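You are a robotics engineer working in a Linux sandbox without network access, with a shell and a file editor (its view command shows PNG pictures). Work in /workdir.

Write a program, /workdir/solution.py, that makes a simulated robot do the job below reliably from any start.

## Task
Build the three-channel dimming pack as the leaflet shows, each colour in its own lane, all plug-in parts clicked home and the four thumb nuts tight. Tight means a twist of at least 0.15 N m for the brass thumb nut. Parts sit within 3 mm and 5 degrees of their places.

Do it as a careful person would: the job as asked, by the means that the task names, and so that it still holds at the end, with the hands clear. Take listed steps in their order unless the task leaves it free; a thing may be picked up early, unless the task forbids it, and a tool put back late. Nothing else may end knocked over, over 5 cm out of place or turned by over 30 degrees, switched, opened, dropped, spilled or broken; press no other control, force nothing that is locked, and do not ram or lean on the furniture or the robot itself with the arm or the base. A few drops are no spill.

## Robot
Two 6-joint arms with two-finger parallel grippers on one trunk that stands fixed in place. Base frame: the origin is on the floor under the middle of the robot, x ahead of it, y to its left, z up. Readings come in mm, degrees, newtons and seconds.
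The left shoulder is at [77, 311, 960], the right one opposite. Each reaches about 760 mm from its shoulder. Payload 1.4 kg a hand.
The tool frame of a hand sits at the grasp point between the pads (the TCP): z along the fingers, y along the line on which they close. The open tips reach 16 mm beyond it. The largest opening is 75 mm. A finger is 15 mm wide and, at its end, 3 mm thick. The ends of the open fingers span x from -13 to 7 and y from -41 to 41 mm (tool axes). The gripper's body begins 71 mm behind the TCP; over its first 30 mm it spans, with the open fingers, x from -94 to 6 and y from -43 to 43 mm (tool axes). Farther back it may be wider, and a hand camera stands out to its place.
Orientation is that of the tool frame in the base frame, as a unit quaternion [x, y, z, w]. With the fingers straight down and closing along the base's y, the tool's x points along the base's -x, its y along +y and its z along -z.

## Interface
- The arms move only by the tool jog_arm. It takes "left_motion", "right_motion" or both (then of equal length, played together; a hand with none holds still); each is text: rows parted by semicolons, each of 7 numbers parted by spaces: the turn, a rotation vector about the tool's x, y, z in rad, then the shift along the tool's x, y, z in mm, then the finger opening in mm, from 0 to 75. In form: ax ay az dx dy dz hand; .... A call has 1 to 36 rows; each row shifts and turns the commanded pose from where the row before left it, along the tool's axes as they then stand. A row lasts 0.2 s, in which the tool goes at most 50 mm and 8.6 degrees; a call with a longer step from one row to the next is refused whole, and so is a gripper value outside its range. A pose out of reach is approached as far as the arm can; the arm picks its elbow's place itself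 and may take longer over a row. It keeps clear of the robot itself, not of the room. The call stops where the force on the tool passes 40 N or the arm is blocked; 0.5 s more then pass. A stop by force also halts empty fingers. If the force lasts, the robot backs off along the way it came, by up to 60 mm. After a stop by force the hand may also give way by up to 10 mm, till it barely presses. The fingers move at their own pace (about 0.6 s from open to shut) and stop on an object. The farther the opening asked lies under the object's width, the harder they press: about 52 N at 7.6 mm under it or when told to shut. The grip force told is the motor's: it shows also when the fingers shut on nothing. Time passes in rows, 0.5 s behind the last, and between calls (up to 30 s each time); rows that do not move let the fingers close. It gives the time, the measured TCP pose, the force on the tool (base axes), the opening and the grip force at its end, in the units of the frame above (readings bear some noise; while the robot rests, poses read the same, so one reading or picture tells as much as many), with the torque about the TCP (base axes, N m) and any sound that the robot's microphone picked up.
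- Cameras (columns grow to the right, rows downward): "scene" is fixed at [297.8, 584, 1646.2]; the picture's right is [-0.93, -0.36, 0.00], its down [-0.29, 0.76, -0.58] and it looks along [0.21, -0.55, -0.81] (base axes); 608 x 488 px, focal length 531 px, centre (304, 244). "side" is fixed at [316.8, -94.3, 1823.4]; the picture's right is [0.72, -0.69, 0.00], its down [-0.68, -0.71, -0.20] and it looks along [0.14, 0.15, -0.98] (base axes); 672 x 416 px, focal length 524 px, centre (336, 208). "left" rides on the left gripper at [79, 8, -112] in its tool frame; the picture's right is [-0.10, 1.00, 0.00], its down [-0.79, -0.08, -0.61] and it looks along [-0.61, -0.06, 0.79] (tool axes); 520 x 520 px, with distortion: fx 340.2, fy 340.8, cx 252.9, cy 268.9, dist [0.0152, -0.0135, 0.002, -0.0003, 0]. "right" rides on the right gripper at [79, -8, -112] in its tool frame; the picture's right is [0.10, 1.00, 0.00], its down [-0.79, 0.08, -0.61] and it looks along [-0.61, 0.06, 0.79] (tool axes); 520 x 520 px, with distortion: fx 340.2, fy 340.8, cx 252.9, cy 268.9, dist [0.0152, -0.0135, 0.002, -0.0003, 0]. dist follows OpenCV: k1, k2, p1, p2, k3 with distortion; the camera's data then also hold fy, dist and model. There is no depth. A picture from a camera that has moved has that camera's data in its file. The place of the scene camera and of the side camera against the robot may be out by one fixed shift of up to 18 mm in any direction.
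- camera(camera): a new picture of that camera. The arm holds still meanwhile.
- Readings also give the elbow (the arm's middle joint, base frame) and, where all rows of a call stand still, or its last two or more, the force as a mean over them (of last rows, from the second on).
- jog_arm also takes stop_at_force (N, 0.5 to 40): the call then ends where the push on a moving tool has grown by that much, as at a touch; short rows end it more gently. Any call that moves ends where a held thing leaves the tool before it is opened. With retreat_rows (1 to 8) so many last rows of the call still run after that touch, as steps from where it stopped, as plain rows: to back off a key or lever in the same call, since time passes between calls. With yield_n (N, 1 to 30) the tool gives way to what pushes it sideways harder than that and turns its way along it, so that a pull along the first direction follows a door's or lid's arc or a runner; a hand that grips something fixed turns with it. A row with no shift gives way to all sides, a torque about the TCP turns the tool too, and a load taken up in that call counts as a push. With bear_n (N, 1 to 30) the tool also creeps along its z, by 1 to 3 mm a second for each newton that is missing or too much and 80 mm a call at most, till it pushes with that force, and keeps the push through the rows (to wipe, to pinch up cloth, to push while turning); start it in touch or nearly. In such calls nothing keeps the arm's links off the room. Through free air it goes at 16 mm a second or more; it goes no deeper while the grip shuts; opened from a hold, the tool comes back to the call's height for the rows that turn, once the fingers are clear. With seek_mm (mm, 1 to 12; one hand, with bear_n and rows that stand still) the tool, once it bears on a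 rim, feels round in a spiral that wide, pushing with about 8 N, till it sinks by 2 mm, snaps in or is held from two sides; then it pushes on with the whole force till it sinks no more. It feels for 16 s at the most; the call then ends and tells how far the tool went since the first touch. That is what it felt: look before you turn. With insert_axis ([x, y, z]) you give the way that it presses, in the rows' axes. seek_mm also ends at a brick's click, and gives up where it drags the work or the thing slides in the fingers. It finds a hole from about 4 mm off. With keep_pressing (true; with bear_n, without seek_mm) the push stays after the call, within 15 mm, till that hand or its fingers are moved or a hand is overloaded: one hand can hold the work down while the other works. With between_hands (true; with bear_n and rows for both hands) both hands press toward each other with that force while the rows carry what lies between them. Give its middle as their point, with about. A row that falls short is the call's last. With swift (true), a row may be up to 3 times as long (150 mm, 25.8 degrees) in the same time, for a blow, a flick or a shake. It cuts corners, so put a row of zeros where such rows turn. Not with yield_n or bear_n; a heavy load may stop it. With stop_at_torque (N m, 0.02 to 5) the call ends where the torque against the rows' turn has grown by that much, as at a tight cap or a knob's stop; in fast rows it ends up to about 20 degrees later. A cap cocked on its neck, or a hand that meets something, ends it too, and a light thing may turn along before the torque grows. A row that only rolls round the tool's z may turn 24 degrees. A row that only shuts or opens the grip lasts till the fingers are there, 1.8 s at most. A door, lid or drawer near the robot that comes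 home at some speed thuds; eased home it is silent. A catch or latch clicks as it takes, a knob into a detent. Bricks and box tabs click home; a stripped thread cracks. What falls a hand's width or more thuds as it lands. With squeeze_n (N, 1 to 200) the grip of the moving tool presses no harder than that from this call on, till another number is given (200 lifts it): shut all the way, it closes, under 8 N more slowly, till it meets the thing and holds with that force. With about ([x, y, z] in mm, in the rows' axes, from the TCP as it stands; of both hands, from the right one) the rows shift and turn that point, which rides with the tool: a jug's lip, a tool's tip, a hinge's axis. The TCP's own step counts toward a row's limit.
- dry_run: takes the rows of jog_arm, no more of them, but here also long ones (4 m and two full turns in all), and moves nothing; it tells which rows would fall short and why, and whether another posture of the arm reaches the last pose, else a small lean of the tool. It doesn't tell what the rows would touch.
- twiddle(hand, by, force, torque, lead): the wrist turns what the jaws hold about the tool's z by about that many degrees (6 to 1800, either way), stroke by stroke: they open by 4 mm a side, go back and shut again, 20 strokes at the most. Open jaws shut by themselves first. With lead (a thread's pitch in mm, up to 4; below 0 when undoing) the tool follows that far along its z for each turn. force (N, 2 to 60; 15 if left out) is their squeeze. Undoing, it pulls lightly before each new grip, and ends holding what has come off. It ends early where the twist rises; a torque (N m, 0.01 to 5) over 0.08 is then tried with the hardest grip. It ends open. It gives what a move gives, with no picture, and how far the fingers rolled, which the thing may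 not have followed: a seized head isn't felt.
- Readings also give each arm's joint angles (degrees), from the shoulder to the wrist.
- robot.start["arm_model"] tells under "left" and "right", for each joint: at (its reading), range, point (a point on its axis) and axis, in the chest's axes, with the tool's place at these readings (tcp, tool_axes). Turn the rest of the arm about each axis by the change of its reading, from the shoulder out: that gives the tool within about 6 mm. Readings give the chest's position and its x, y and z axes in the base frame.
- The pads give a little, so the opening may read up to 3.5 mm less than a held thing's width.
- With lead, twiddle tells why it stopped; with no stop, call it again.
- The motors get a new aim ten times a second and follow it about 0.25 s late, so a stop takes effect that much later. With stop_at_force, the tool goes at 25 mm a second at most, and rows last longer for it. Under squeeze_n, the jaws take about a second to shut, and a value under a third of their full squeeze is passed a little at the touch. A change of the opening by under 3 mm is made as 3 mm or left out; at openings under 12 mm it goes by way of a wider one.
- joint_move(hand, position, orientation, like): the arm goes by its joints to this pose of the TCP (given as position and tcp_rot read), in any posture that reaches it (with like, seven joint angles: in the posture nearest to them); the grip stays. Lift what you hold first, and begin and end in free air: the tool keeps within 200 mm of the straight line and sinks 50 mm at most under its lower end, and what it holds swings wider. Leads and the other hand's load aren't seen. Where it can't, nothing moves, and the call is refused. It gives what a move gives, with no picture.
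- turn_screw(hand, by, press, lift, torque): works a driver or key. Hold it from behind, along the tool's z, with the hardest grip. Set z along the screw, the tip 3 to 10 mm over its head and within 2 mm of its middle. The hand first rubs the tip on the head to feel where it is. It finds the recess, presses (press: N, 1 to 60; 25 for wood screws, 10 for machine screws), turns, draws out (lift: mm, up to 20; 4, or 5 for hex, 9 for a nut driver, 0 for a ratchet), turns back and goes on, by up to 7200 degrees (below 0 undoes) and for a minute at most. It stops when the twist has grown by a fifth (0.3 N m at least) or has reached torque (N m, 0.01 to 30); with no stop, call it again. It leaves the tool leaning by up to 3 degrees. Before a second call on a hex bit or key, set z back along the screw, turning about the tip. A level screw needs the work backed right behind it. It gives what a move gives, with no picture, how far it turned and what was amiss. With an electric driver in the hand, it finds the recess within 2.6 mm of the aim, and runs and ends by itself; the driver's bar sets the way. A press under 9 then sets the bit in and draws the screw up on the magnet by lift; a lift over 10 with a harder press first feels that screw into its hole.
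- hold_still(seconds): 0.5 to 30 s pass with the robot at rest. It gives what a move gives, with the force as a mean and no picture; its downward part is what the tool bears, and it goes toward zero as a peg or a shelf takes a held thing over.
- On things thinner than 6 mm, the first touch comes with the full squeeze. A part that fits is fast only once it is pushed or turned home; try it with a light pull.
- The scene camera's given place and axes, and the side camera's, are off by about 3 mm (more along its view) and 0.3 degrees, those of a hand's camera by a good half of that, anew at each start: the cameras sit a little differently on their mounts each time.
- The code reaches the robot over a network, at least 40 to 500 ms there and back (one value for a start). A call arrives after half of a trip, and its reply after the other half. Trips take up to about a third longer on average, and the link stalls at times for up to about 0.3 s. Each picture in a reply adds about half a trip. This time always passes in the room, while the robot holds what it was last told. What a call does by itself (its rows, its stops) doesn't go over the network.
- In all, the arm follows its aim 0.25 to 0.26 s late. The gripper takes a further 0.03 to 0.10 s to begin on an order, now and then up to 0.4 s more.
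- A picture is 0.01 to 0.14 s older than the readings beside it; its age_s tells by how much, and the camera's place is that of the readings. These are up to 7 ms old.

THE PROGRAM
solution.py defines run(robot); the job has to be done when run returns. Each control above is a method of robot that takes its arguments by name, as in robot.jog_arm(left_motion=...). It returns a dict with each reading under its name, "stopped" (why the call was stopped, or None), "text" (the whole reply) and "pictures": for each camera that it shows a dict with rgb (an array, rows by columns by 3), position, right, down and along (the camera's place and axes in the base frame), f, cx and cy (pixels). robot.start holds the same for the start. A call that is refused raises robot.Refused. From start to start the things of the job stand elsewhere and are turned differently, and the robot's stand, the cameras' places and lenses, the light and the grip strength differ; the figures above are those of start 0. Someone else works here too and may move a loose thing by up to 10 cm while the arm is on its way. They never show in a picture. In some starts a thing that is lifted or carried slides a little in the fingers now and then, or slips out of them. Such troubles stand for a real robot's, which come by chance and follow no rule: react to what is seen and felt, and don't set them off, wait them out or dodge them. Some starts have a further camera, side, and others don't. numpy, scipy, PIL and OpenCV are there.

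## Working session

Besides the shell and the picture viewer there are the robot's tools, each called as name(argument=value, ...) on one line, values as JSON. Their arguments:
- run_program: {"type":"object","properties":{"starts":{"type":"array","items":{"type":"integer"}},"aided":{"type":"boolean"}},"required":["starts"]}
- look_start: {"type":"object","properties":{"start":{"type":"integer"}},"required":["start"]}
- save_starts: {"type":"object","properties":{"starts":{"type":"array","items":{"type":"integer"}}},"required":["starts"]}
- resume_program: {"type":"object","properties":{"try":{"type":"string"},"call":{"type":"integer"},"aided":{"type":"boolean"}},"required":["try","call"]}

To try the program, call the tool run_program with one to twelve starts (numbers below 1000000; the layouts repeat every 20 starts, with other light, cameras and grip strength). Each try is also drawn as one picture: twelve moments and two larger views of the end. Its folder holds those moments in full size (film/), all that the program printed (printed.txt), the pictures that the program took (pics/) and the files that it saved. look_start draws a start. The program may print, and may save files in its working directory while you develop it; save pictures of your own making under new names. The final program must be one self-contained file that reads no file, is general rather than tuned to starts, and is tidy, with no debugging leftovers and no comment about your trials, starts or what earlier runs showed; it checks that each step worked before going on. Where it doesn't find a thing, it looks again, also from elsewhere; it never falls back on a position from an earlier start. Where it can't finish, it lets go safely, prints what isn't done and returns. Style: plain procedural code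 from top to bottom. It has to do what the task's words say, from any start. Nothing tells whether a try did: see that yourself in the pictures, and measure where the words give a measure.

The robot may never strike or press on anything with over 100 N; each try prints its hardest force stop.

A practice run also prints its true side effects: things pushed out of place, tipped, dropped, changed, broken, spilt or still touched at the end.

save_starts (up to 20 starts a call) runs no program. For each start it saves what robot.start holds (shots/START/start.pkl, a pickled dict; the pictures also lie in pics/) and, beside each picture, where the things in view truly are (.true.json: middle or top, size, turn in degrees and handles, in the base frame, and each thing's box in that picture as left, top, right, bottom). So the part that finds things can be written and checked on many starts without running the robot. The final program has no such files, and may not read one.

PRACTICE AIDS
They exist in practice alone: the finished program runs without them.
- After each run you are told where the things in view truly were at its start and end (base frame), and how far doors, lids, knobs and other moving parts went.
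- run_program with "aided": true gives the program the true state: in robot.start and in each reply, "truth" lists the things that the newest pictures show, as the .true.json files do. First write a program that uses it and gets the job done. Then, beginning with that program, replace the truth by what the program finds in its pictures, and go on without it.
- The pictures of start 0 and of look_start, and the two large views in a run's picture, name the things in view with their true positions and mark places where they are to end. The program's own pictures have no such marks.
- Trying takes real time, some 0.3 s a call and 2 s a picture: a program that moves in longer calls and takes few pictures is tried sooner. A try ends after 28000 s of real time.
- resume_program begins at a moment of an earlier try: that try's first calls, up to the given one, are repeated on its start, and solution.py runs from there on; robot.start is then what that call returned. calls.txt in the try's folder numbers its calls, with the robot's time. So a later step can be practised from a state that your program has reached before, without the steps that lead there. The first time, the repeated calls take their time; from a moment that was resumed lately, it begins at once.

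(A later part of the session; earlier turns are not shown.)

```bash
cd /workdir; cat src/86* src/88* src/90*; cat dev/hooks.py dev/x6.py dev/build.py
```

```text
# ---------------------------------------------------------------------------------------------------- the thumb nuts

THREAD, FREE_TURNS, PINCH_OVER_NUT, NUT_OPENING = 6.1, 5.8, 3., 36.
YAW_STEP, STROKE_STEPS, SHORT_STEPS = 5 * DEG, 30, 12
RUNNING, TIGHT = .14, .32


def turned_round(pose, point, angles):
    """The pose, turned about the vertical through a point."""
    return frame(point, about(2, angles)) @ frame(-point) @ pose


def longest_stroke(hand, pose, point):
    """Tool poses through the best clockwise stroke that the arm can make by turning a pose round a point."""
    poses = turned_round(pose, point, -np.arange(72 + STROKE_STEPS) * YAW_STEP)
    able = np.minimum(joint_slack(hand, poses), joint_slack(hand, raised(poses, APPROACH))) > 4
    crooks = np.minimum(arm_joints(hand, poses)[:, 2], 0)
    runs = [(j - i + 4 * crooks[i:j].min(), i, j) for i in range(72) for j in range(i + 7, i + STROKE_STEPS + 2) if able[i:j].all()]
    _, first, last = max(runs, default=(0, 0, 0))
    return poses[first:last]


def nut_stroke(hand, point):
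    """The stroke round a nut on its stud. Far from the shoulder a leaning tool gets farther round."""
    grasps = frame(point + PINCH_OVER_NUT * UP, tool_turn(0., np.array([0, 7, 14, 21]) * DEG)) @ frame(-PINCH)
    return max((longest_stroke(hand, grasp, point) for grasp in grasps), key=len)


def swing(hand, poses, gap, load=0., **options):
    """Sets the fingers, then takes the tool briskly through poses, bearing down by a load."""
    joints = readings_for(hand, poses)
    drag = FRICTION * np.clip(np.gradient(joints, axis=0) / (.1 * DEG), -1, 1)
    aims = joints + state[hand]['droop'] + drag + deflection(hand, -load * UP, poses[0, :3, 3])
    rows = np.vstack([state[hand]['aim'], paced(hand, np.vstack([state[hand]['aim'], aims]), 1.7)])
    return play(hand, rows, [gap] * len(rows), swift=True, **options)


def start_nut(plan):
    """Sets the held nut on its stud and gives it its first turn."""
    hand = plan['hand']
    nut, stroke = state[hand]['held'], longest_stroke(hand, plan['seat'] @ plan['grasp'], plan['seat'][:3, 3])
    if not len(stroke):
        raise Trouble('the nut cannot be turned with this grip')
    seat, angles = inverse(state['case']) @ stroke[0] @ inverse(plan['grasp']), -np.arange(len(stroke)) * YAW_STEP
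    seen, bias = line_up(hand, seat, THREAD + 4.5)
    for _ in range(6):
        come_down(hand, raised(seen, THREAD + 4.5) @ inverse(nut['grip']), bias, 7.)
        rock(hand, seen[:3, 3], 3.)
        seen, off = sight_seat(hand, seat)
        #D log('  NUT LANDED',off/U6,'stroke',len(stroke))
        if np.linalg.norm(off[:2]) > 1.8:
            bias[:2] -= .6 * np.clip(off[:2], -3, 3)
            continue
        swing(hand, turned_round(tool_pose(hand), (tool_pose(hand) @ nut['grip'])[:3, 3], angles), 0., 3.)
        del state[hand]['held'], nut['grip']
        nut.update(pose=state['case'] @ seat, fitted=True, hand=hand, turns=-angles[-1] / (2 * math.pi))
        state['parts'].append(nut)
        return set_gap(hand, NUT_OPENING)
    raise Trouble('the nut could not be set on its stud')


def see_nut(hand, nut, seat):
    """Makes sure that a nut is still on its stud. Gives the seat as this view places it."""
    view = look(hand)
    seen = see_case(view) @ seat
    pose = refit(view, nut, raised(seen, max(THREAD - nut['turns'], 0)), spread((.7, .7, 2), 1))
    #D log('  nut turns %.2f'%nut['turns'],pose is not None and step_between(seen,pose)[:3])
    if pose is None:
        forget(nut)
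        raise Trouble('the nut is not on its stud')
    return seen


def tighten(hand, point):
    """Twists a nut with the full grip, little by little. Tells whether it has become tight."""
    arm, firm = state[hand], 0
    if set_gap(hand, 0., squeeze_n=FULL_GRIP) < KINDS['nut']['size'][0] - 4.5:
        raise Trouble('the fingers missed the nut')
    for _ in range(12):
        ahead = readings_for(hand, turned_round(tool_pose(hand), point, -1.5 * DEG))
        drag = FRICTION * np.sign(ahead - read_joints(hand))
        aim = ahead + arm['droop'] + drag + deflection(hand, -3 * UP, point, -1400 * TIGHT * UP)
        play(hand, [(arm['aim'] + aim) / 2, aim, aim])
        #D log('    twist',reading(hand,'torque'),'J6 %.1f'%(read_joints(hand)[5]/DEG))
        firm += reading(hand, 'torque')[2] >= TIGHT
        if reading(hand, 'torque')[2] < RUNNING:
            return False
        if firm == 2:
            break
    relax(hand)
    return firm == 2


def run_down(nut, seat):
    """Turns a started nut down stroke by stroke, and then tight.

    Long strokes with a light grip do the free turns. Near the seat each stroke is short and follows a try to tighten.
    """
    hand, seen, bias = nut['hand'], state['case'] @ seat, np.zeros(3)
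    stroke = frame(-seen[:3, 3]) @ nut_stroke(hand, seen[:3, 3])
    steps = len(stroke) - 1
    for count in range(70 * (steps > 0)):
        poses = frame(seen[:3, 3] + max(THREAD - 3 - nut['turns'], 0) * UP) @ stroke
        if not state[hand]['anchored'] or np.linalg.norm(tool_pose(hand)[:3, 3] - poses[0, :3, 3]) > 15:
            take_turn(hand)
            travel(hand, poses[steps], NUT_OPENING)
        if not swing(hand, frame(bias) @ poses[steps::-1], NUT_OPENING):
            raise Trouble('the hand could not turn round the nut')
        bias = np.clip(bias + .5 * step_between(tool_pose(hand), poses[0])[:3], -5, 5)
        if count % 3 == 0:
            seen = see_nut(hand, nut, seat)
        left = round((FREE_TURNS - nut['turns']) * 2 * math.pi / YAW_STEP)
        if left < 6 and tighten(hand, seen[:3, 3]):
            nut['tight'] = True
            set_gap(hand, NUT_OPENING)
            return rise(hand)
        steps = min(max(left, SHORT_STEPS), len(stroke) - 1)
        if not swing(hand, poses[:steps + 1], 0., 2., squeeze_n=LIGHT_GRIP):
            set_gap(hand, NUT_OPENING)
            nut['turns'] = max(nut['turns'], FREE_TURNS)
        #D log('    end',step_between(tool_pose(hand),poses[steps])[:3],reading(hand,'torque'),reading(hand,'finger_gap'))
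        nut['turns'] += steps * YAW_STEP / (2 * math.pi)
    raise Trouble('the nut did not get tight')


# ---------------------------------------------------------------------------------------------------- moving the case

WORKING_X, LONGEST_PULL, HOOK_DEPTH, HOOK_ROOM = 410., 140., 15., 6.


def refind_case():
    """Looks for the case where it was last seen, and wherever else a view suggests."""
    last = state['case']
    for hand in sorted(HANDS, key=lambda hand: hand != nearer_hand(last[:3, 3])):
        for angles, distance in (((0, 15), 290), ((45, 25), 340), ((-45, 25), 400)):
            for view in close_views(hand, last[:3, 3], [angles], distance):
                guesses = [guess @ inverse(PLATE_SEAT) for guess in guess_plate(view)] if fitted_at(PLATE_SEAT) else guess_case(view)
                for guess in (last, *guesses):
                    move_case(guess)
                    try:
                        return see_case(view)
                    except Trouble:
                        move_case(last)
    raise Trouble('the case was not found again')


def clear_the_way(distance):
    """Moves aside whatever lies where the case is to be drawn."""
    lane = [([block(distance + 30, 266, -TABLE_DROP, 0, -distance / 2 - 66)], state['case'])]
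    state['reserved'] = lane
    for _ in range(14):
        if len(state['parts']) < state['counted']:
            search()
        tops = height_map(lane, 0)
        in_the_way = [part for part in loose(state['parts']) if part['kind'] != 'plate'
                      and clearance(tops, part['pose'], part['shape']['corners']) < 100]
        if not in_the_way:
            return
        if not any(move_aside(part) for part in sorted(in_the_way, key=lambda part: -part['pose'][2, 3])):
            break
    raise Trouble('the way for the case could not be cleared')


def drag(hand, goal, lift=0.):
    """Takes the tool to a goal in short steps, leaning into the way as hard as the sliding case needs.

    A lifting force takes some of the case's weight off the mat.
    """
    arm, start, force = state[hand], tool_pose(hand), 3.
    whole = step_between(start, goal)
    length, way, done = np.linalg.norm(whole[:3]), unit(whole[:3] * [1, 1, 0]), 0.
    while done < length - 2 and force < 26:
        wanted = min(done + 16, length + 4)
        ahead = nudged(start, whole * wanted / length)
        aim = readings_for(hand, ahead) + arm['droop'] + deflection(hand, force * way + lift * UP, ahead[:3, 3])
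        if not play(hand, paced(hand, [arm['aim'], aim], .3)):
            break
        done, before = step_between(start, tool_pose(hand))[:3] @ way, done
        force += .12 * (wanted - done) + (done - before < 2)
        #D log('    drag %.0f of %.0f F %.1f'%(done,length,force),step_between(ahead,tool_pose(hand))/U6)
    relax(hand)


def draw_case_near():
    """Hooks the open fingers behind the near wall and draws the case to where the arms can press firmly."""
    drawn = -carry(inverse(state['station']), [state['case'][:3, 3]])[0, 0]
    distance = min(state['case'][0, 3] - WORKING_X, LONGEST_PULL - drawn)
    if distance < 15:
        return
    clear_the_way(distance)
    refind_case()
    tilts = np.arange(0, 41, 3) * DEG
    hooks = frame([[HOOK_ROOM - 63.3 + HOOK_DEPTH * math.tan(tilt), 0, RIM - HOOK_DEPTH] for tilt in tilts], tool_turn(0., tilts))
    hooks = hooks @ frame([-FINGER_EDGE, 0, -FINGER[0, 0]])
    start, end = state['case'], state['case'] @ frame([-distance, 0, 0])
    scores = {hand: ease(hand, start @ hooks, 75., height_map(obstacles(), 1)) + ease(hand, end @ hooks, 75., None) for hand in HANDS}
    hand = max(HANDS, key=lambda hand: scores[hand].max())
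    if scores[hand].max() < NO / 2:
        raise Trouble('the case is out of reach')
    hook = hooks[scores[hand].argmax()]
    #D log('hook',hand,tiltyaw(start@hook),distance)
    take_turn(hand)
    travel(hand, raised(start @ hook, APPROACH), 75.)
    creep(hand, start @ hook, 1.2)
    drag(hand, end @ frame([-HOOK_ROOM, 0, 0]) @ hook)
    move_case(tool_pose(hand) @ inverse(hook) @ frame([HOOK_ROOM, 0, 0]))
    follow(hand, straight(hand, tool_pose(hand), state['case'] @ hook), .3)
    rise(hand)
    state['reserved'] = []
    refind_case()
    #D log('DRAWN',step_between(end,state['case'])/U6)
    if np.linalg.norm(step_between(end, state['case'])[:3]) > 20:
        raise Trouble('the case did not follow')


def put_case_back():
    """Takes the finished pack by its handles and slides it to where the case stood."""
    if np.linalg.norm(step_between(state['case'], state['station'])[:3]) < 30:
        return
    refind_case()
    plan = plate_grasp(fitted_at(PLATE_SEAT), state['case'] @ PLATE_SEAT, state['station'] @ PLATE_SEAT)
    hand, grasp = plan['hand'], PLATE_SEAT @ plan['grasp']
    take_turn(hand)
    travel(hand, raised(state['case'] @ grasp, APPROACH), 75.)
    creep(hand, raised(see_case(look(hand)) @ grasp, APPROACH), 1.5)
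    creep(hand, state['case'] @ grasp, 1.)
    if abs(set_gap(hand, 0.) - HANDLE_SPAN) > 4:
        raise Trouble('the fingers missed the handles')
    drag(hand, state['station'] @ grasp, 9.)
    move_case(tool_pose(hand) @ inverse(grasp))
    set_gap(hand, 75.)
    rise(hand)
    refind_case()
    #D log('BACK',step_between(state['station'],state['case'])/U6)
    if np.linalg.norm(step_between(state['case'], state['station'])[:3]) > 30:
        raise Trouble('the pack did not follow')


# ---------------------------------------------------------------------------------------------------- the job

TIME_LIMIT = 10000.


def move_aside(part):
    """Moves a part to a free place. Tells whether anything has changed."""
    known = part.get('examined')
    part = look_closely(part)
    plan = part and plan_aside(part)
    #D log('aside',plan and (plan['hand'],plan['width'],'%.1f'%plan['score'],tiltyaw(part['pose']@plan['turned']@plan['grasp']),tiltyaw(plan['release']@plan['grasp']),carry(inverse(state['station']),[plan['rest'][:3,3]])[0]))
    if plan:
        pick(part, plan)
        set_down(plan)
    return bool(plan) or not known


def neighbours(part, within):
    """Loose parts that lie close to a part, the nearest first."""
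    distances = [(np.linalg.norm((other['pose'] - part['pose'])[:2, 3]), k) for k, other in enumerate(state['parts'])
                 if other is not part and other['kind'] != 'plate' and not other.get('fitted')]
    return [state['parts'][k] for distance, k in sorted(distances) if distance < within]


def covering(part):
    return [other for other in neighbours(part, 26) if other['pose'][2, 3] > part['pose'][2, 3] + 8]


def fetch(name, colour, seat):
    """Takes up a part in a grip with which it can be fitted, after regrasps if need be. Gives the plan for that."""
    for _ in range(9):
        if not loose(parts_of(name, colour)) or len(state['parts']) < state['counted']:
            search()
        goal = state['case'] @ seat
        choices = sorted(loose(parts_of(name, colour)), key=lambda part: (
            part.get('blocked', 0), bool(covering(part)), not part.get('staged'), np.linalg.norm((part['pose'] - goal)[:3, 3])))
        if not choices:
            raise Trouble(f'no {colour} {name} was found')
        part = look_closely(choices[0])
        if not part or part['kind'] != name or any(move_aside(other) for other in covering(part)):
            continue
        plan = plan_move(part, goal)
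        #D log('plan',brief(part),plan and (plan['hand'],float(plan['width']),'%.1f'%plan['score'],tiltyaw(part['pose']@plan['turned']@plan['grasp']),tiltyaw(plan.get('seat',plan.get('release'))@plan['grasp']),'seat' in plan))
        if not plan:
            part['blocked'] = part.get('blocked', 0) + 1
            if not any(move_aside(other) for other in [part, *neighbours(part, 75)][::-1 if part['blocked'] > 1 else 1]):
                part['examined'] = False
                break
            continue
        pick(part, plan)
        if 'seat' in plan:
            return plan
        set_down(plan)
    raise Trouble(f'no {colour} {name} could be taken up')


def fit_part(name, colour, seat):
    if name == 'plate' and not fitted_at(seat):
        fit_plate()
    elif not fitted_at(seat):
        (start_nut if name == 'nut' else plug_in)(fetch(name, colour, seat))
    if name == 'nut' and not fitted_at(seat).get('tight'):
        run_down(fitted_at(seat), seat)


def leaflet():
    """The parts in the leaflet's order, each with its colour and its seat on the case."""
    lanes, top = list(zip(LANES, LANE_COLOURS)), RIM + 3
    modules = [(name, colour if name == 'dimmer' else KINDS[name]['colours'][0], frame([x, y, KINDS[name]['size'][2] / 2]))
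               for name, (x, *_) in SOCKETS.items() for y, colour in lanes]
    nuts = [('nut', 'yellow', frame([x, y, top + 8.5])) for x, y in STUDS]
    lenses = [('lens', colour, frame([SOCKETS['fuse'][0], y, top + 4])) for y, colour in lanes]
    knobs = [('knob', colour, frame([SOCKETS['dimmer'][0], y, top + 10])) for y, colour in lanes]
    return [*modules, ('plate', 'black', PLATE_SEAT), *nuts, *lenses, *knobs]


def free_hands():
    """Puts back what a hand still holds, opens the fingers and lifts the hands clear."""
    for hand in HANDS:
        part = state[hand].get('held')
        if part and abs(reading(hand, 'finger_gap') - part['gap']) < 3:
            set_down(dict(hand=hand, release=part['pose'], rest=part['pose']))
        state[hand].pop('held', None)
        set_gap(hand, reading(hand, 'finger_gap') + OPENING, squeeze_n=FULL_GRIP)
        rise(hand)


def withdraw():
    free_hands()
    for hand in HANDS:
        park(hand)


def persist(step, *arguments):
    """Carries out a step and tells whether it worked. After trouble it frees the hands and tries again."""
    for state['setbacks'] in range(7 if step is withdraw or state['reply']['clock'] < TIME_LIMIT else 0):
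        try:
            if state['setbacks']:
                free_hands()
            if state['setbacks'] and state['counted'] and step is not withdraw:
                refind_case()
            step(*arguments)
            return True
        except (Trouble, state['robot'].Refused) as trouble:
            print(f'Setback: {trouble}')
            #D log('TROUBLE',trouble); checkpoint('trouble')
    return False


def run(robot):
    begin(robot)
    steps = leaflet()
    if persist(locate_case) and all(persist(calibrate, hand) for hand in HANDS) and persist(search):
        persist(draw_case_near)
        while steps and persist(fit_part, *steps[0]):
            steps.pop(0)
        if not steps and not persist(put_case_back):
            print('Not done: sliding the pack back to where the case stood')
    if not persist(withdraw):
        print('Not done: moving the hands clear')
    print('Not done: ' + ', '.join(f'{colour} {name}' for name, colour, _ in steps) if steps else 'The pack is built.')
import pickle, os, sys, time, traceback
np.set_printoptions(precision=2,suppress=True,linewidth=220)
U6=np.array([1,1,1,DEG,DEG,DEG])
START=int(os.getcwd().split('start')[-1].split('_')[0]) if 'start' in os.getcwd() else 0
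DBG=dict(n=0,tag='',calls=0)
class Counting:
    def __init__(s,robot): s.r=robot; s.start=robot.start; s.Refused=robot.Refused
    def __getattr__(s,name):
        f=getattr(s.r,name)
        def g(*a,**k):
            DBG['calls']+=1; r=f(*a,**k)
            if name!='camera':
                t=r['text']; snd=[l for l in t.split('\n') if any(w in l.lower() for w in ('sound','heard','click','thud','crack','microphone'))]
                if snd or r['stopped']: log('  !!',name,r['stopped'],snd)
            return r
        return g
def look(camera):
    r=state['robot'].camera(camera=camera); state['sounds']+=r['text'].partition('heard:')[2]; p=r['pictures'][camera]; v=make_view(p,camera if camera in HANDS else None); DBG['n']+=1; v['n']=DBG['n']
    q=dict(p); q['rgb']=cv2.imencode('.png',p['rgb'])[1]
    slim=lambda x:x and {k:w for k,w in x.items() if k!='shape'}
    extra=dict(parts=[slim(x) for x in state['parts']],held=slim(state[camera].get('held')),grey=state[camera].get('grey'),doubt=state.get('doubt'),numbers=state['numbers']) if v['hand'] else None
    pickle.dump(dict(p=q,hand=v['hand'],gap=v.get('gap'),joints=v.get('joints'),tag=DBG['tag'],extra=extra,terms=state[camera]['terms'] if v['hand'] else None,mount=state[camera]['mount'] if v['hand'] else None,case=state.get('case'),clock=state['reply']['clock']),open(f"v{DBG['n']:04d}.pkl",'wb'))
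    return v
def shape_of(part): return PLATE if part['kind']=='plate' else KINDS[part['kind']]['shape']
def checkpoint(name=''):
    S={k:v for k,v in state.items() if k!='robot' and not isinstance(k,tuple)}; S['reply']={k:v for k,v in state['reply'].items() if k!='pictures'}
    pickle.dump((S,dict(DBG)),open(f"ck{DBG['calls']}.pkl",'wb')); log('CK',DBG['calls'],name)
def resume(robot):
    """True if the try is a resumed one; the state is then loaded."""
    if robot.start.get('clock',1)==0: return False
    run,call=open('/workdir/tmp/resume.txt').read().split()
    S,D=pickle.load(open(f'/workdir/runs/{run}/ck{call}.pkl','rb')); state.clear(); state.update(S); DBG.update(D); state['robot']=robot
    for p in state['parts']+[state[h]['held'] for h in HANDS if state[h].get('held')]: p['shape']=shape_of(p)
    return True
_log=open('log.txt','a',buffering=1)
def log(*a): print(f"[{state['reply'].get('clock',0):.0f} c{DBG['calls']} v{DBG['n']}]",*a,file=_log)
def tiltyaw(T): return 't%.0f y%.0f'%(math.asin(np.clip(T[2,0],-1,1))/DEG*-1, math.atan2(-T[0,1],T[1,1])/DEG)
def brief(p): return f"{p['colour']} {p['kind']} {carry(inverse(state['case']),[p['pose'][:3,3]])[0].round(1)} tilt {math.acos(np.clip(p['pose'][2,2],-1,1))/DEG:.0f}"+''.join(f' {k} {p[k]:.2f}' for k in ('score','lead','marks','sunk') if k in p)
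_resume=resume
def resume(robot):
    ok=_resume(robot)
    if ok: state.setdefault('station',state['case']); state.setdefault('sounds','')
    return ok
import resource
TIME_LIMIT = 5200.
_persist=persist
def persist(step,*a):
    c=DBG['calls']; ok=_persist(step,*a)
    if DBG['calls']>c: checkpoint(('DONE ' if ok else 'FAILED ')+step.__name__+' '+' '.join(x for x in a if isinstance(x,str))+' rss %d cpu %.0f'%(resource.getrusage(resource.RUSAGE_SELF).ru_maxrss/1024,time.process_time()))
    if step is calibrate: log('case',state['numbers'][42:],'tips',len(state[a[0]]['tips']),np.array(state[a[0]]['terms'][12:15]),'sightings',len(state[a[0]]['sightings']))
    return ok
def run(robot):
    robot=Counting(robot); steps=leaflet()
    try:
        if not resume(robot):
            DBG['tag']='cal'; begin(robot)
            if not (persist(locate_case) and all(persist(calibrate, hand) for hand in HANDS)): return
        else:
            free_hands()
        DBG['tag']='work'
        if not state['counted']: persist(search)
        if not any(p.get('fitted') for p in state['parts']): persist(draw_case_near)
        while steps and persist(fit_part, *steps[0]): steps.pop(0)
        if not steps and START%2: persist(put_case_back)
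        log('ALL DONE' if not steps else 'NOT DONE %d'%len(steps))
    except Exception: log('CRASH',traceback.format_exc()); checkpoint('crash'); return
    persist(withdraw)
"""build.py [extra files]: with extra files, lines starting with '#D ' become live debugging code; without, they are dropped."""
import glob,sys,re
def source(): return ''.join(open(f).read() for f in sorted(glob.glob('/workdir/src/[0-9]*.py')))
if __name__=='__main__':
    s=source()
    s=re.sub(r'(?m)^(\s*?)#D ',r'\1',s) if sys.argv[1:] else re.sub(r'(?m)^ *#D .*\n','',s)
    for f in sys.argv[1:]: s+='\n\n'+open(f).read()
    open('/workdir/solution.py','w').write(s.rstrip('\n')+'\n'); print(s.count('\n'),'lines')
```

```bash
cd /workdir; cat dev/nutset.py dev/t40.py dev/env.py dev/ck.py dev/show.py; for s in 49; do awk '/DONE fit_part plate/{f=1} f' runs/036_start$s/log.txt | grep -v "refit\|creep\|line_up\|found\|case match\|twist\|  end \|drag \|stops so far" | cut -c1-190 | head -150; done
```

```text
"""Collects the examinations of a run: (run, view numbers, kind, place, tilt)."""
import re,glob
def exams(pattern,kind=None):
    out=[]
    for f in sorted(glob.glob(f'/workdir/runs/{pattern}/log.txt')):
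        for l in open(f):
            m=re.search(r'v(\d+)\]\s+examined (\w+) (\w+) \[\s*(\S+)\s+(\S+)\s+(\S+)\s*\] tilt (\d+) score (\S+) lead (\S+).*sunk (\S+) (\d+) views',l)
            if m and kind in (None,m[3]):
                n,k=int(m[1]),int(m[11]); out.append(dict(run=f.split('/')[-2],ns=list(range(n-k+1,n+1)),colour=m[2],kind=m[3],at=[float(m[i]) for i in (4,5,6)],tilt=int(m[7]),score=float(m[8]),lead=float(m[9]),sunk=float(m[10])))
    return out
if __name__=='__main__':
    for e in exams('036*','nut'): print(e['run'][-2:],e['ns'][-1],len(e['ns']),e['at'],e['tilt'],e['score'],e['lead'],e['sunk'])
from env import *
from nutset import exams
E=exams('036*','nut'); out=[]; ims=[]
def face_spread(view,pose,side,blockers):
    facing=unit(view['camera'][:3,3]-pose[:3,3])@pose[:3,2]*side
    pts=carry(pose,np.vstack([circle(r,4.5*side,count=24) for r in (6,8,10)]))
    seen=in_sight(view,pts,blockers)
    if facing<.3 or seen.mean()<.6: return np.nan
    L=np.log(sample(view['image'],project(view,pts))[seen].sum(-1)+20)
    return np.percentile(L,92)-np.percentile(L,8)
for e in E:
    V=[scene(e['run'],n) for n in e['ns']]; state['station']=state['case']
    ck=sorted(glob.glob(f"/workdir/runs/{e['run']}/ck*.pkl"),key=os.path.getmtime)[-1]; state['station']=pickle.load(open(ck,'rb'))[0]['station']
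    pt=carry(state['case'],[e['at']])[0]; p=identify(V,'yellow',pt,['nut'])
    sp=np.array([[face_spread(v,p['pose'],s,blockers_of()) for v in V[:3]] for s in (1,-1)])
    print(e['run'][-2:],e['ns'][-1],e['tilt'],'%.0f'%(math.acos(np.clip(p['pose'][2,2],-1,1))/DEG),'lead %.2f'%p['lead'],sp[0],sp[1])
    c=project(V[0],p['pose'][:3,3]).round().astype(int); ims.append(overlay(V[0],[],1.6,(c[0]-36,c[1]-36,c[0]+36,c[1]+36),text=f"{e['run'][-2:]} {e['ns'][-1]}",gain=1.4))
grid(ims,12)
import sys,glob,pickle,time,os
sys.path.insert(0,'/workdir/dev')
for _f in sorted(glob.glob('/workdir/src/[0-9]*.py')): exec(compile(open(_f).read(),_f,'exec'))
np.set_printoptions(precision=2,suppress=True,linewidth=200)
MOUNT = {'left': frame([79.05, 7.48, -112.22], rotation([-.49662, -.54671, 1.60173])),
         'right': frame([78.84, -7.73, -112.17], rotation([-.53429, -.48357, 1.4158]))}
def fresh():
    for h in HANDS: state[h]=dict(terms=USUAL_TERMS.copy(),droop=np.zeros(6),gap=75.,mount=MOUNT[h],sightings=[],tips=[],grey=np.array([125.,122,115]))
    state.update(parts=[],numbers=np.r_[USUAL_TERMS,USUAL_TERMS,np.zeros(3)])
fresh()
exec(open('/workdir/dev/draw.py').read())
from lst import things
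U6=np.array([1,1,1,DEG,DEG,DEG])
DATA={0:'010_start0',**{i:f'011_start{i}' for i in (1,2,5,6,8,9,14,16,19)}}
def load_state(run,name='state.pkl'):
    state.update(pickle.load(open(f'/workdir/runs/{run}/{name}','rb')))
def meta(run):
    f=f'/workdir/runs/{run}/meta.pkl'
    if not os.path.exists(f):
        M={}; sw={}
        for g in sorted(glob.glob(f'/workdir/runs/{run}/v*.pkl')):
            d=pickle.load(open(g,'rb')); h=d['hand']; J=d.get('joints')
            if h and J is None:
                J=arm_joints(h,picture_pose(d['p'])@inverse(d['mount'])); J[0]=sw[h]=np.clip(sw.get(h,J[0]),J[0]-BACKLASH,J[0]+BACKLASH)
            M[int(g[-8:-4])]=(d['tag'],J)
        pickle.dump(M,open(f,'wb'))
    return pickle.load(open(f,'rb'))
def load_view(run,n,own=False):
    d=pickle.load(open(f'/workdir/runs/{run}/v{n:04d}.pkl','rb')); p=d['p']; p['rgb']=cv2.imdecode(p['rgb'],1); h=d['hand']
    v=make_view(p,None)
    if h:
        state[h]['mount']=d['mount']
        if own: state[h]['terms']=d['terms']; state['case']=d['case']
        v.update(hand=h,gap=d['gap'],joints=d['joints'] if 'joints' in d else meta(run)[n][1]); place_view(v)
    v.update(rgb=p['rgb'],tag=d['tag'],n=n,case=d['case'],extra=d.get('extra')); return v
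def tags(run): return {n:m[0] for n,m in meta(run).items()}
def views(run,tag): return [load_view(run,n) for n,t in tags(run).items() if t==tag]
def set_grey(run):
    for h in HANDS:
        V=[v for v in views(run,'cal') if v['hand']==h]; P=carry(state['case'],np.c_[np.full(20,-95.),np.linspace(-110,110,20),np.full(20,-10.)])
        state[h]['grey']=np.median(np.vstack([sample(v['image'],project(v,P[in_sight(v,P)])) for v in V if in_sight(v,P).any()]),0)
def recal(run):
    f=f'/workdir/runs/{run}/state3.pkl'
    if os.path.exists(f): state.update(pickle.load(open(f,'rb'))); return
    old=pickle.load(open(f'/workdir/runs/{run}/state2.pkl' if os.path.exists(f'/workdir/runs/{run}/state2.pkl') else f'/workdir/runs/{run}/state.pkl','rb')); fresh(); S={h:[] for h in HANDS}
    for h in HANDS: state[h]['terms']=np.r_[old[h]['terms'],0,0,0]
    for v in views(run,'cal'):
        if not v['hand']: continue
        r=fit_edges([v],CASE,old['case'],spread(4,1),(),(12,5,3),30)
        if r['match']>.55 and r['count']>300:
            c=np.linalg.inv(r['information']+np.linalg.inv(spread(30,10)))+play_spread(v,r['pose'][:3,3])
            S[v['hand']].append((v['joints'],inverse(v['camera'])@r['pose'],np.linalg.inv(np.linalg.cholesky(c))))
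    for h in HANDS: state[h]['sightings']=S[h]
    state['numbers'][42:44]=old['case'][:2,3]
    for k in range(4): recalibrate()
    set_grey(run); pickle.dump({k:v for k,v in state.items() if k not in('robot','reply') and not isinstance(k,tuple)},open(f,'wb'))
def shape_of(part): return PLATE if part['kind']=='plate' else KINDS[part['kind']]['shape']
def scene(run,n):
    """loads a view with the state of that moment"""
    if '_' not in str(run): run=os.path.basename(glob.glob(f'/workdir/runs/{int(run):03d}_*')[0])
    v=load_view(run,n,True); e=v['extra']; h=v['hand']
    state['parts']=[dict(p,shape=shape_of(p)) for p in e['parts']]; state[h]['held']=e['held'] and dict(e['held'],shape=shape_of(e['held']))
    if e['grey'] is not None: state[h]['grey']=e['grey']
    state['doubt']=e['doubt']; state['numbers']=e['numbers']
    return v
PAL=np.array([[0,0,0],[0,0,255],[0,255,0],[255,0,0],[0,255,255],[255,255,255],[0,0,0],[0,0,0],[0,0,0],[80,80,80]],np.uint8)
"""Loads the program with a checkpoint's state."""
import sys,pickle,os,re,time,glob
sys.path.insert(0,'/workdir/dev'); import build
exec(compile(re.sub(r'(?m)^ *#D .*\n','',build.source()),'solution','exec'))
np.set_printoptions(precision=2,suppress=True,linewidth=200)
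U6=np.array([1,1,1,DEG,DEG,DEG])
def shape_of(part): return PLATE if part['kind']=='plate' else KINDS[part['kind']]['shape']
def tiltyaw(T): return 't%.0f y%.0f'%(math.asin(np.clip(T[2,0],-1,1))/DEG*-1, math.atan2(-T[0,1],T[1,1])/DEG)
def load(run,call):
    S,D=pickle.load(open(f'/workdir/runs/{run}/ck{call}.pkl','rb')); state.clear(); state.update(S)
    for p in state['parts']+[state[h]['held'] for h in HANDS if state[h].get('held')]: p['shape']=shape_of(p)
def loadview(run,n):
    """A saved view, with the state of that moment."""
    d=pickle.load(open(f'/workdir/runs/{run}/v{n:04d}.pkl','rb')); p=dict(d['p']); p['rgb']=cv2.imdecode(p['rgb'],1); h=d['hand']; x=d['extra']
    state.setdefault(h,{}).update(terms=d['terms'],mount=d['mount'],grey=x['grey'],held=x['held'] and dict(x['held'],shape=shape_of(x['held'])))
    state.update(case=d['case'],parts=[dict(q,shape=shape_of(q)) for q in x['parts']],numbers=x['numbers'])
    v=make_view(p); v.update(hand=h,joints=d['joints'],gap=d['gap']); place_view(v); return v
"""show.py run n[,n..] [scale] [o=overlay l=labels] [x0,y0,x1,y1] [cols]"""
from env import *
run=sys.argv[1]; ns=eval('['+sys.argv[2]+']'); sc=float(sys.argv[3]) if len(sys.argv)>3 else 1.5; mode=sys.argv[4] if len(sys.argv)>4 else ''
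box=eval(sys.argv[5]) if len(sys.argv)>5 else (60,40,460,340)
ims=[]
for n in ns:
    v=scene(run,n); held=state[v['hand']]['held']
    items=[(p['shape'],p['pose']) for p in state['parts']]+([(held['shape'],v['tool']@held['grip'])] if held else [])+([(CASE,state['case'])] if 'c' in mode else [])
    ims.append(overlay(v,items if 'o' in mode else [],sc,box,text=f'{n}',gain=1.6 if 'g' in mode else 1))
    if 'l' in mode: ims.append(cv2.resize(PAL[colour_labels(v)][box[1]:box[3],box[0]:box[2]],None,fx=sc,fy=sc,interpolation=0))
if os.path.exists('/workdir/tmp/a.png'): os.remove('/workdir/tmp/a.png')
grid(ims,int(sys.argv[6]) if len(sys.argv)>6 else min(len(ims),max(1,int(1500/((box[2]-box[0])*sc)))))
[1660 c1166 v370] CK 1166 DONE fit_part plate black rss 291 cpu 93
[1672 c1173 v373]   examined yellow nut [-85.1 188.9  -1.4] tilt 0 score 0.73 lead 0.40 marks 0.95 sunk 0.76 3 views
[1672 c1173 v373] plan yellow nut [-85.1 188.9  -1.4] tilt 0 score 0.73 lead 0.40 marks 0.95 sunk 0.76 ('left', 24.0, '1.3', 't12 y22', 't12 y-37', True)
[1682 c1182 v374]     shut 22.7 for 24.0 56.1
[1702 c1198 v381]   NUT LANDED [ 1.06  0.41  5.58 -0.17  0.04 -0.44] stroke 31
[1710 c1202 v382]   nut turns 0.42 [0.86 0.79 5.04]
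[1734 c1209 v383]   nut turns 1.67 [1.07 1.23 3.28]
[1758 c1216 v384]   nut turns 2.92 [0.56 0.93 2.84]
[1782 c1223 v385]   nut turns 4.17 [0.31 1.1  1.97]
[1806 c1230 v386]   nut turns 5.42 [ 1.25  1.26 -0.83]
[1835 c1249 v386] CK 1249 DONE fit_part nut yellow rss 291 cpu 96
[1843 c1255 v389]   examined yellow nut [-181.7  224.6   -8.5] tilt 54 score 0.59 lead 0.23 marks 0.94 sunk 0.18 3 views
[1843 c1255 v389] plan yellow nut [-181.7  224.6   -8.5] tilt 54 score 0.59 lead 0.23 marks 0.94 sunk 0.18 ('left', 24.0, '2.6', 't-22 y-2', 't14 y-140', False)
[1854 c1264 v390]     shut 22.4 for 24.0 56.1
[1872 c1277 v395]   examined yellow nut [-134.8  209.4    2.1] tilt 90 score 0.46 lead 0.47 marks 0.92 sunk 0.58 3 views
[1872 c1277 v395] plan yellow nut [-134.8  209.4    2.1] tilt 90 score 0.46 lead 0.47 marks 0.92 sunk 0.58 ('left', 24.0, '2.3', 't-30 y40', 't54 y-0', False)
[1882 c1286 v396]     shut 22.1 for 24.0 56.0
[1901 c1299 v401]   examined yellow nut [-27.8 155.   -1.7] tilt 0 score 0.67 lead 0.36 marks 0.95 sunk 1.51 3 views
[1901 c1299 v401] plan yellow nut [-27.8 155.   -1.7] tilt 0 score 0.67 lead 0.36 marks 0.95 sunk 1.51 ('right', 24.0, '1.8', 't-0 y148', 't-0 y11', True)
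[1917 c1308 v402]     shut 22.4 for 24.0 56.3
[1931 c1318 v406]   NUT LANDED [-1.06 -0.68  3.42 -0.16  0.   -0.32] stroke 31
[1939 c1322 v407]   nut turns 0.42 False
[1939 c1322 v407] TROUBLE the nut is not on its stud
[1939 c1322 v407] CK 1322 trouble
[2025 c1386 v436]   examined yellow nut [  43.8 -106.9   40.3] tilt 39 score 0.60 lead 0.35 marks 0.95 sunk -38.74 3 views
[2025 c1386 v436] plan yellow nut [  43.8 -106.9   40.3] tilt 39 score 0.60 lead 0.35 marks 0.95 sunk -38.74 ('right', 24.0, '1.7', 't34 y32', 't-4 y11', True)
[2037 c1397 v437]     shut 22.4 for 24.0 56.5
[2051 c1407 v441]   NUT LANDED [ 1.36  1.65  3.18  1.25 -1.11 -0.02] stroke 31
[2056 c1410 v442]   NUT LANDED [-0.78  0.07  3.95  0.03  0.18  0.08] stroke 31
[2064 c1414 v443]   nut turns 0.42 False
[2064 c1414 v443] TROUBLE the nut is not on its stud
[2064 c1414 v443] CK 1414 trouble
[2150 c1478 v472]   examined yellow nut [ 58.7 -97.5  38.7] tilt 36 score 0.43 lead 0.51 marks 0.70 sunk -37.25 3 views
[2150 c1478 v472] plan yellow nut [ 58.7 -97.5  38.7] tilt 36 score 0.43 lead 0.51 marks 0.70 sunk -37.25 ('right', 24.0, '0.2', 't-16 y48', 't20 y11', True)
[2160 c1487 v473]   !! jog_arm stopped in row 4 (right hand): the force on the tool passed its limit at 56 N (the readings are from after the stop); the commanded pose is now the measured on
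[2161 c1487 v473] TROUBLE the right arm was stopped: stopped in row 4 (right hand): the force on the tool passed its limit at 56 N (the readings are from after the stop); the commanded pose 
[2161 c1487 v473] CK 1487 trouble
[2166 c1491 v473] TROUBLE the right arm fell short of its goal
[2166 c1491 v473] CK 1491 trouble
[2252 c1556 v502]   examined yellow nut [ 57.2 -99.8  39.1] tilt 36 score 0.36 lead 0.34 marks 0.69 sunk -37.60 3 views
[2252 c1556 v502] plan yellow nut [ 57.2 -99.8  39.1] tilt 36 score 0.36 lead 0.34 marks 0.69 sunk -37.60 ('right', 24.0, '-0.1', 't-16 y47', 't20 y11', True)
[2261 c1564 v503]   !! jog_arm stopped in row 4 (right hand): the force on the tool passed its limit at 56 N (the readings are from after the stop); the commanded pose is now the measured on
[2262 c1564 v503] TROUBLE the right arm was stopped: stopped in row 4 (right hand): the force on the tool passed its limit at 56 N (the readings are from after the stop); the commanded pose 
[2262 c1564 v503] CK 1564 trouble
[2267 c1568 v503] TROUBLE the right arm fell short of its goal
[2267 c1568 v503] CK 1568 trouble
[2353 c1633 v532]   examined yellow nut [ 62.9 -95.2  40.2] tilt 36 score 0.53 lead 0.31 marks 0.94 sunk -38.69 3 views
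[2353 c1633 v532] plan yellow nut [ 62.9 -95.2  40.2] tilt 36 score 0.53 lead 0.31 marks 0.94 sunk -38.69 ('right', 24.0, '1.7', 't-12 y22', 't20 y11', True)
[2363 c1641 v533]   !! jog_arm stopped in row 3 (right hand): the force on the tool passed its limit at 65 N (the readings are from after the stop); the commanded pose is now the measured on
[2364 c1641 v533] TROUBLE the right arm was stopped: stopped in row 3 (right hand): the force on the tool passed its limit at 65 N (the readings are from after the stop); the commanded pose 
[2364 c1641 v533] CK 1641 trouble
[2364 c1641 v533] CK 1641 FAILED fit_part nut yellow rss 291 cpu 121
[2364 c1641 v533] NOT DONE 9
[2373 c1647 v533] CK 1647 DONE withdraw  rss 291 cpu 121
```

```bash
cd /workdir; for s in 52 57; do echo == $s; awk '/DONE fit_part plate/{f=1} f' runs/036_start$s/log.txt | grep -v "refit\|creep\|line_up\|found\|case match\|twist\|  end \|drag \|stops so far" | cut -c1-170 | awk '!/nut turns/ || (++n<400 && $6+0<4.3)' | head -75; done
```

```text
== 52
[1690 c1004 v322] CK 1004 DONE fit_part plate black rss 277 cpu 74
[1704 c1011 v325]   examined yellow nut [-96.5 143.7  -1.2] tilt 0 score 0.74 lead 0.35 marks 0.95 sunk 0.51 3 views
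[1704 c1011 v325] plan yellow nut [-96.5 143.7  -1.2] tilt 0 score 0.74 lead 0.35 marks 0.95 sunk 0.51 ('left', 24.0, '1.3', 't4 y-29', 't4 y23', True)
[1716 c1019 v326]     shut 22.4 for 24.0 52.7
[1742 c1035 v333]   NUT LANDED [ 0.07  2.07  4.75 -1.39  0.64 -0.05] stroke 17
[1748 c1038 v334]   NUT LANDED [-0.1   1.91  3.88 -0.83  0.61  0.27] stroke 17
[1755 c1041 v335]   NUT LANDED [ 2.23 -1.05  4.56 -0.39 -0.14 -0.46] stroke 17
[1761 c1044 v336]   NUT LANDED [-0.29  1.82  4.14 -1.28  0.47  0.42] stroke 17
[1767 c1047 v337]   NUT LANDED [-0.73 -0.91  4.89 -0.74  0.15 -0.03] stroke 17
[1777 c1051 v338]   nut turns 0.22 False
[1777 c1051 v338] TROUBLE the nut is not on its stud
[1777 c1051 v338] CK 1051 trouble
[1888 c1117 v367]   examined yellow nut [53.2 92.4 38.4] tilt 13 score 0.50 lead 0.24 marks 0.95 sunk -38.02 3 views
[1888 c1117 v367] plan yellow nut [53.2 92.4 38.4] tilt 13 score 0.50 lead 0.24 marks 0.95 sunk -38.02 ('left', 24.0, '1.1', 't7 y-71', 't20 y-37', True)
[1905 c1128 v368]     shut 22.7 for 24.0 53.1
[1928 c1142 v374]   NUT LANDED [-1.39  0.1   7.06  1.35 -1.54 -0.01] stroke 31
[1938 c1146 v375]   nut turns 0.42 [0.17 1.33 3.66]
[1962 c1153 v376]   nut turns 1.67 [-0.04  0.82  3.36]
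[1988 c1160 v377]   nut turns 2.92 [-0.67  0.82  2.57]
[2014 c1167 v378]   nut turns 4.17 [-0.2   1.16  0.63]
[2082 c1199 v380] CK 1199 DONE fit_part nut yellow rss 277 cpu 84
[2095 c1206 v383]   examined yellow nut [-132.2   53.     0.2] tilt 0 score 0.75 lead 0.36 marks 0.95 sunk -2.41 3 views
[2095 c1206 v383] plan yellow nut [-132.2   53.     0.2] tilt 0 score 0.75 lead 0.36 marks 0.95 sunk -2.41 ('right', 24.0, '2.0', 't0 y93', 't-0 y11', True)
[2109 c1216 v384]     shut 22.4 for 24.0 52.8
[2125 c1226 v388]   NUT LANDED [-0.62  0.51  5.13  0.38 -0.15  0.29] stroke 31
[2134 c1230 v389]   nut turns 0.42 [-0.82  0.41  5.01]
[2159 c1237 v390]   nut turns 1.67 [-0.94  0.19  3.95]
[2185 c1244 v391]   nut turns 2.92 [-0.32  0.68  1.78]
[2210 c1251 v392]   nut turns 4.17 [-0.25  0.78  0.27]
[2273 c1279 v393] CK 1279 DONE fit_part nut yellow rss 277 cpu 87
[2286 c1286 v396]   examined yellow nut [-180.9  171.4   -8. ] tilt 54 score 0.64 lead 0.29 marks 0.78 sunk -0.19 3 views
[2286 c1286 v396] plan yellow nut [-180.9  171.4   -8. ] tilt 54 score 0.64 lead 0.29 marks 0.78 sunk -0.19 ('right', 24.0, '2.5', 't-18 y-5', 't18 y80', False)
[2306 c1297 v397]     shut 22.4 for 24.0 53.2
[2337 c1316 v402]   examined yellow nut [-112.   172.9    2.1] tilt 90 score 0.42 lead 0.37 marks 0.87 sunk 0.63 3 views
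[2337 c1316 v402] plan yellow nut [-112.   172.9    2.1] tilt 90 score 0.42 lead 0.37 marks 0.87 sunk 0.63 ('right', 24.0, '2.6', 't54 y80', 't-30 y-40', False)
[2352 c1324 v403]     shut 22.1 for 24.0 52.2
[2386 c1343 v408]   examined yellow nut [-110.5  232.6   -1.5] tilt 1 score 0.81 lead 0.42 marks 0.95 sunk 1.10 3 views
[2386 c1343 v408] plan yellow nut [-110.5  232.6   -1.5] tilt 1 score 0.81 lead 0.42 marks 0.95 sunk 1.10 ('left', 24.0, '1.8', 't-1 y-32', 't-0 y-49', True)
[2401 c1354 v409]     shut 22.7 for 24.0 53.1
[2420 c1366 v414]   NUT LANDED [ 0.06  0.55  4.34  0.48  1.12 -0.56] stroke 31
[2429 c1370 v415]   nut turns 0.42 [-0.09  1.06  3.58]
[2454 c1377 v416]   nut turns 1.67 [-0.56  0.99  3.18]
[2480 c1384 v417]   nut turns 2.92 [-0.5   0.97  2.1 ]
[2505 c1391 v418]   nut turns 4.17 [-0.5   0.95  0.81]
[2570 c1420 v420] CK 1420 DONE fit_part nut yellow rss 277 cpu 93
[2580 c1426 v423]   examined yellow nut [-161.9  280.9   -1.3] tilt 6 score 0.75 lead 0.28 marks 0.95 sunk 2.55 3 views
[2580 c1426 v423] plan yellow nut [-161.9  280.9   -1.3] tilt 6 score 0.75 lead 0.28 marks 0.95 sunk 2.55 ('right', 24.0, '1.2', 't12 y70', 't12 y-2', True)
[2602 c1439 v424]     shut 0.0 for 24.0 38.5
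[2602 c1439 v424] TROUBLE the fingers missed the nut
[2602 c1439 v424] CK 1439 trouble
[2691 c1494 v449]   examined yellow nut [-163.1  278.8   -1.4] tilt 5 score 0.76 lead 0.27 marks 0.95 sunk 1.48 3 views
[2691 c1494 v449] plan yellow nut [-163.1  278.8   -1.4] tilt 5 score 0.76 lead 0.27 marks 0.95 sunk 1.48 ('right', 24.0, '1.5', 't1 y-40', 't-4 y-1', True)
[2714 c1508 v450]     shut 22.4 for 24.0 52.3
[2730 c1518 v454]   NUT LANDED [-0.21 -0.47  2.48 -0.54  0.86 -0.4 ] stroke 31
[2739 c1522 v455]   nut turns 0.42 False
[2739 c1522 v455] TROUBLE the nut is not on its stud
[2739 c1522 v455] CK 1522 trouble
[2848 c1586 v484]   examined yellow nut [-91.2 -97.3  -2. ] tilt 0 score 0.75 lead 0.05 marks 0.96 sunk 3.34 7 views
[2848 c1586 v484] plan yellow nut [-91.2 -97.3  -2. ] tilt 0 score 0.75 lead 0.05 marks 0.96 sunk 3.34 ('right', 24.0, '1.9', 't-4 y133', 't-4 y-1', True)
[2865 c1598 v485]     shut 22.4 for 24.0 53.0
[2881 c1608 v489]   NUT LANDED [-0.57  0.26 -3.19  0.64 -0.03 -0.13] stroke 31
[2890 c1612 v490]   nut turns 0.42 [-1.11  0.34 -2.81]
[2915 c1619 v491]   nut turns 1.67 [-0.9   0.12 -1.95]
[2941 c1626 v492]   nut turns 2.92 [-0.48 -0.25 -1.95]
[2967 c1633 v493]   nut turns 4.17 [-0.53  0.19 -2.2 ]
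[3422 c1888 v513] TROUBLE the nut did not get tight
[3422 c1888 v513] CK 1888 trouble
[3955 c2199 v538] TROUBLE the nut did not get tight
[3955 c2199 v538] CK 2199 trouble
[4490 c2510 v563] TROUBLE the nut did not get tight
[4490 c2510 v563] CK 2510 trouble
[4909 c2755 v583]   !! jog_arm stopped in row 3 (right hand): the held thing left the tool; the commanded pose is now the measured one []
[4920 c2761 v583] TROUBLE the fingers missed the nut
[4920 c2761 v583] CK 2761 trouble
[5452 c3072 v608] TROUBLE the nut did not get tight
== 57
[854 c623 v194] CK 623 DONE fit_part plate black rss 261 cpu 49
[866 c630 v197]   examined yellow nut [-64.6 193.2  -1.1] tilt 1 score 0.82 lead 0.36 marks 0.95 sunk 0.38 3 views
[866 c630 v197] plan yellow nut [-64.6 193.2  -1.1] tilt 1 score 0.82 lead 0.36 marks 0.95 sunk 0.38 ('left', 24.0, '1.9', 't-1 y-27', 't-0 y-23', True)
[879 c641 v198]     shut 22.7 for 24.0 58.4
[898 c655 v204]   NUT LANDED [ 1.94  0.35  2.39  0.32 -0.66 -0.38] stroke 31
[903 c658 v205]   NUT LANDED [ 2.76  0.6   3.43 -0.05  0.84 -0.73] stroke 31
[908 c661 v206]   NUT LANDED [-2.37 -1.61  4.06 -0.1   0.77 -0.49] stroke 31
[914 c664 v207]   NUT LANDED [-1.1  -1.48  3.89 -0.5   0.9  -0.4 ] stroke 31
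[919 c667 v208]   NUT LANDED [-0.67  0.2   3.68 -0.22  0.66 -0.31] stroke 31
[927 c671 v209]   nut turns 0.42 False
[927 c671 v209] TROUBLE the nut is not on its stud
[927 c671 v209] CK 671 trouble
[1002 c727 v234]   examined yellow nut [ 88.4 116.5  -1.9] tilt 0 score 0.66 lead 0.18 marks 0.93 sunk 4.42 3 views
[1002 c727 v234] plan yellow nut [ 88.4 116.5  -1.9] tilt 0 score 0.66 lead 0.18 marks 0.93 sunk 4.42 ('left', 24.0, '1.6', 't-0 y-80', 't-0 y-23', True)
[1019 c740 v235]     shut 22.7 for 24.0 57.7
[1036 c752 v240]   NUT LANDED [-0.84  0.44  1.11 -0.22  0.15  0.04] stroke 31
[1044 c756 v241]   nut turns 0.42 [ 0.12  0.23 -2.96]
[1068 c763 v242]   nut turns 1.67 [ 1.11  0.64 -4.23]
[1092 c770 v243]   nut turns 2.92 [ 0.78  0.45 -3.  ]
[1116 c777 v244]   nut turns 4.17 [ 0.89  0.22 -3.14]
[1510 c1032 v264] TROUBLE the nut did not get tight
[1510 c1032 v264] CK 1032 trouble
[1969 c1343 v289] TROUBLE the nut did not get tight
[1969 c1343 v289] CK 1343 trouble
[2426 c1654 v314] TROUBLE the nut did not get tight
[2426 c1654 v314] CK 1654 trouble
[2881 c1965 v339] TROUBLE the nut did not get tight
[2881 c1965 v339] CK 1965 trouble
[3341 c2278 v364] TROUBLE the nut did not get tight
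[3341 c2278 v364] CK 2278 trouble
[3799 c2589 v389] TROUBLE the nut did not get tight
[3799 c2589 v389] CK 2589 trouble
[3799 c2589 v389] CK 2589 FAILED fit_part nut yellow rss 271 cpu 79
[3799 c2589 v389] NOT DONE 10
[3805 c2594 v389] CK 2594 DONE withdraw  rss 271 cpu 79
```

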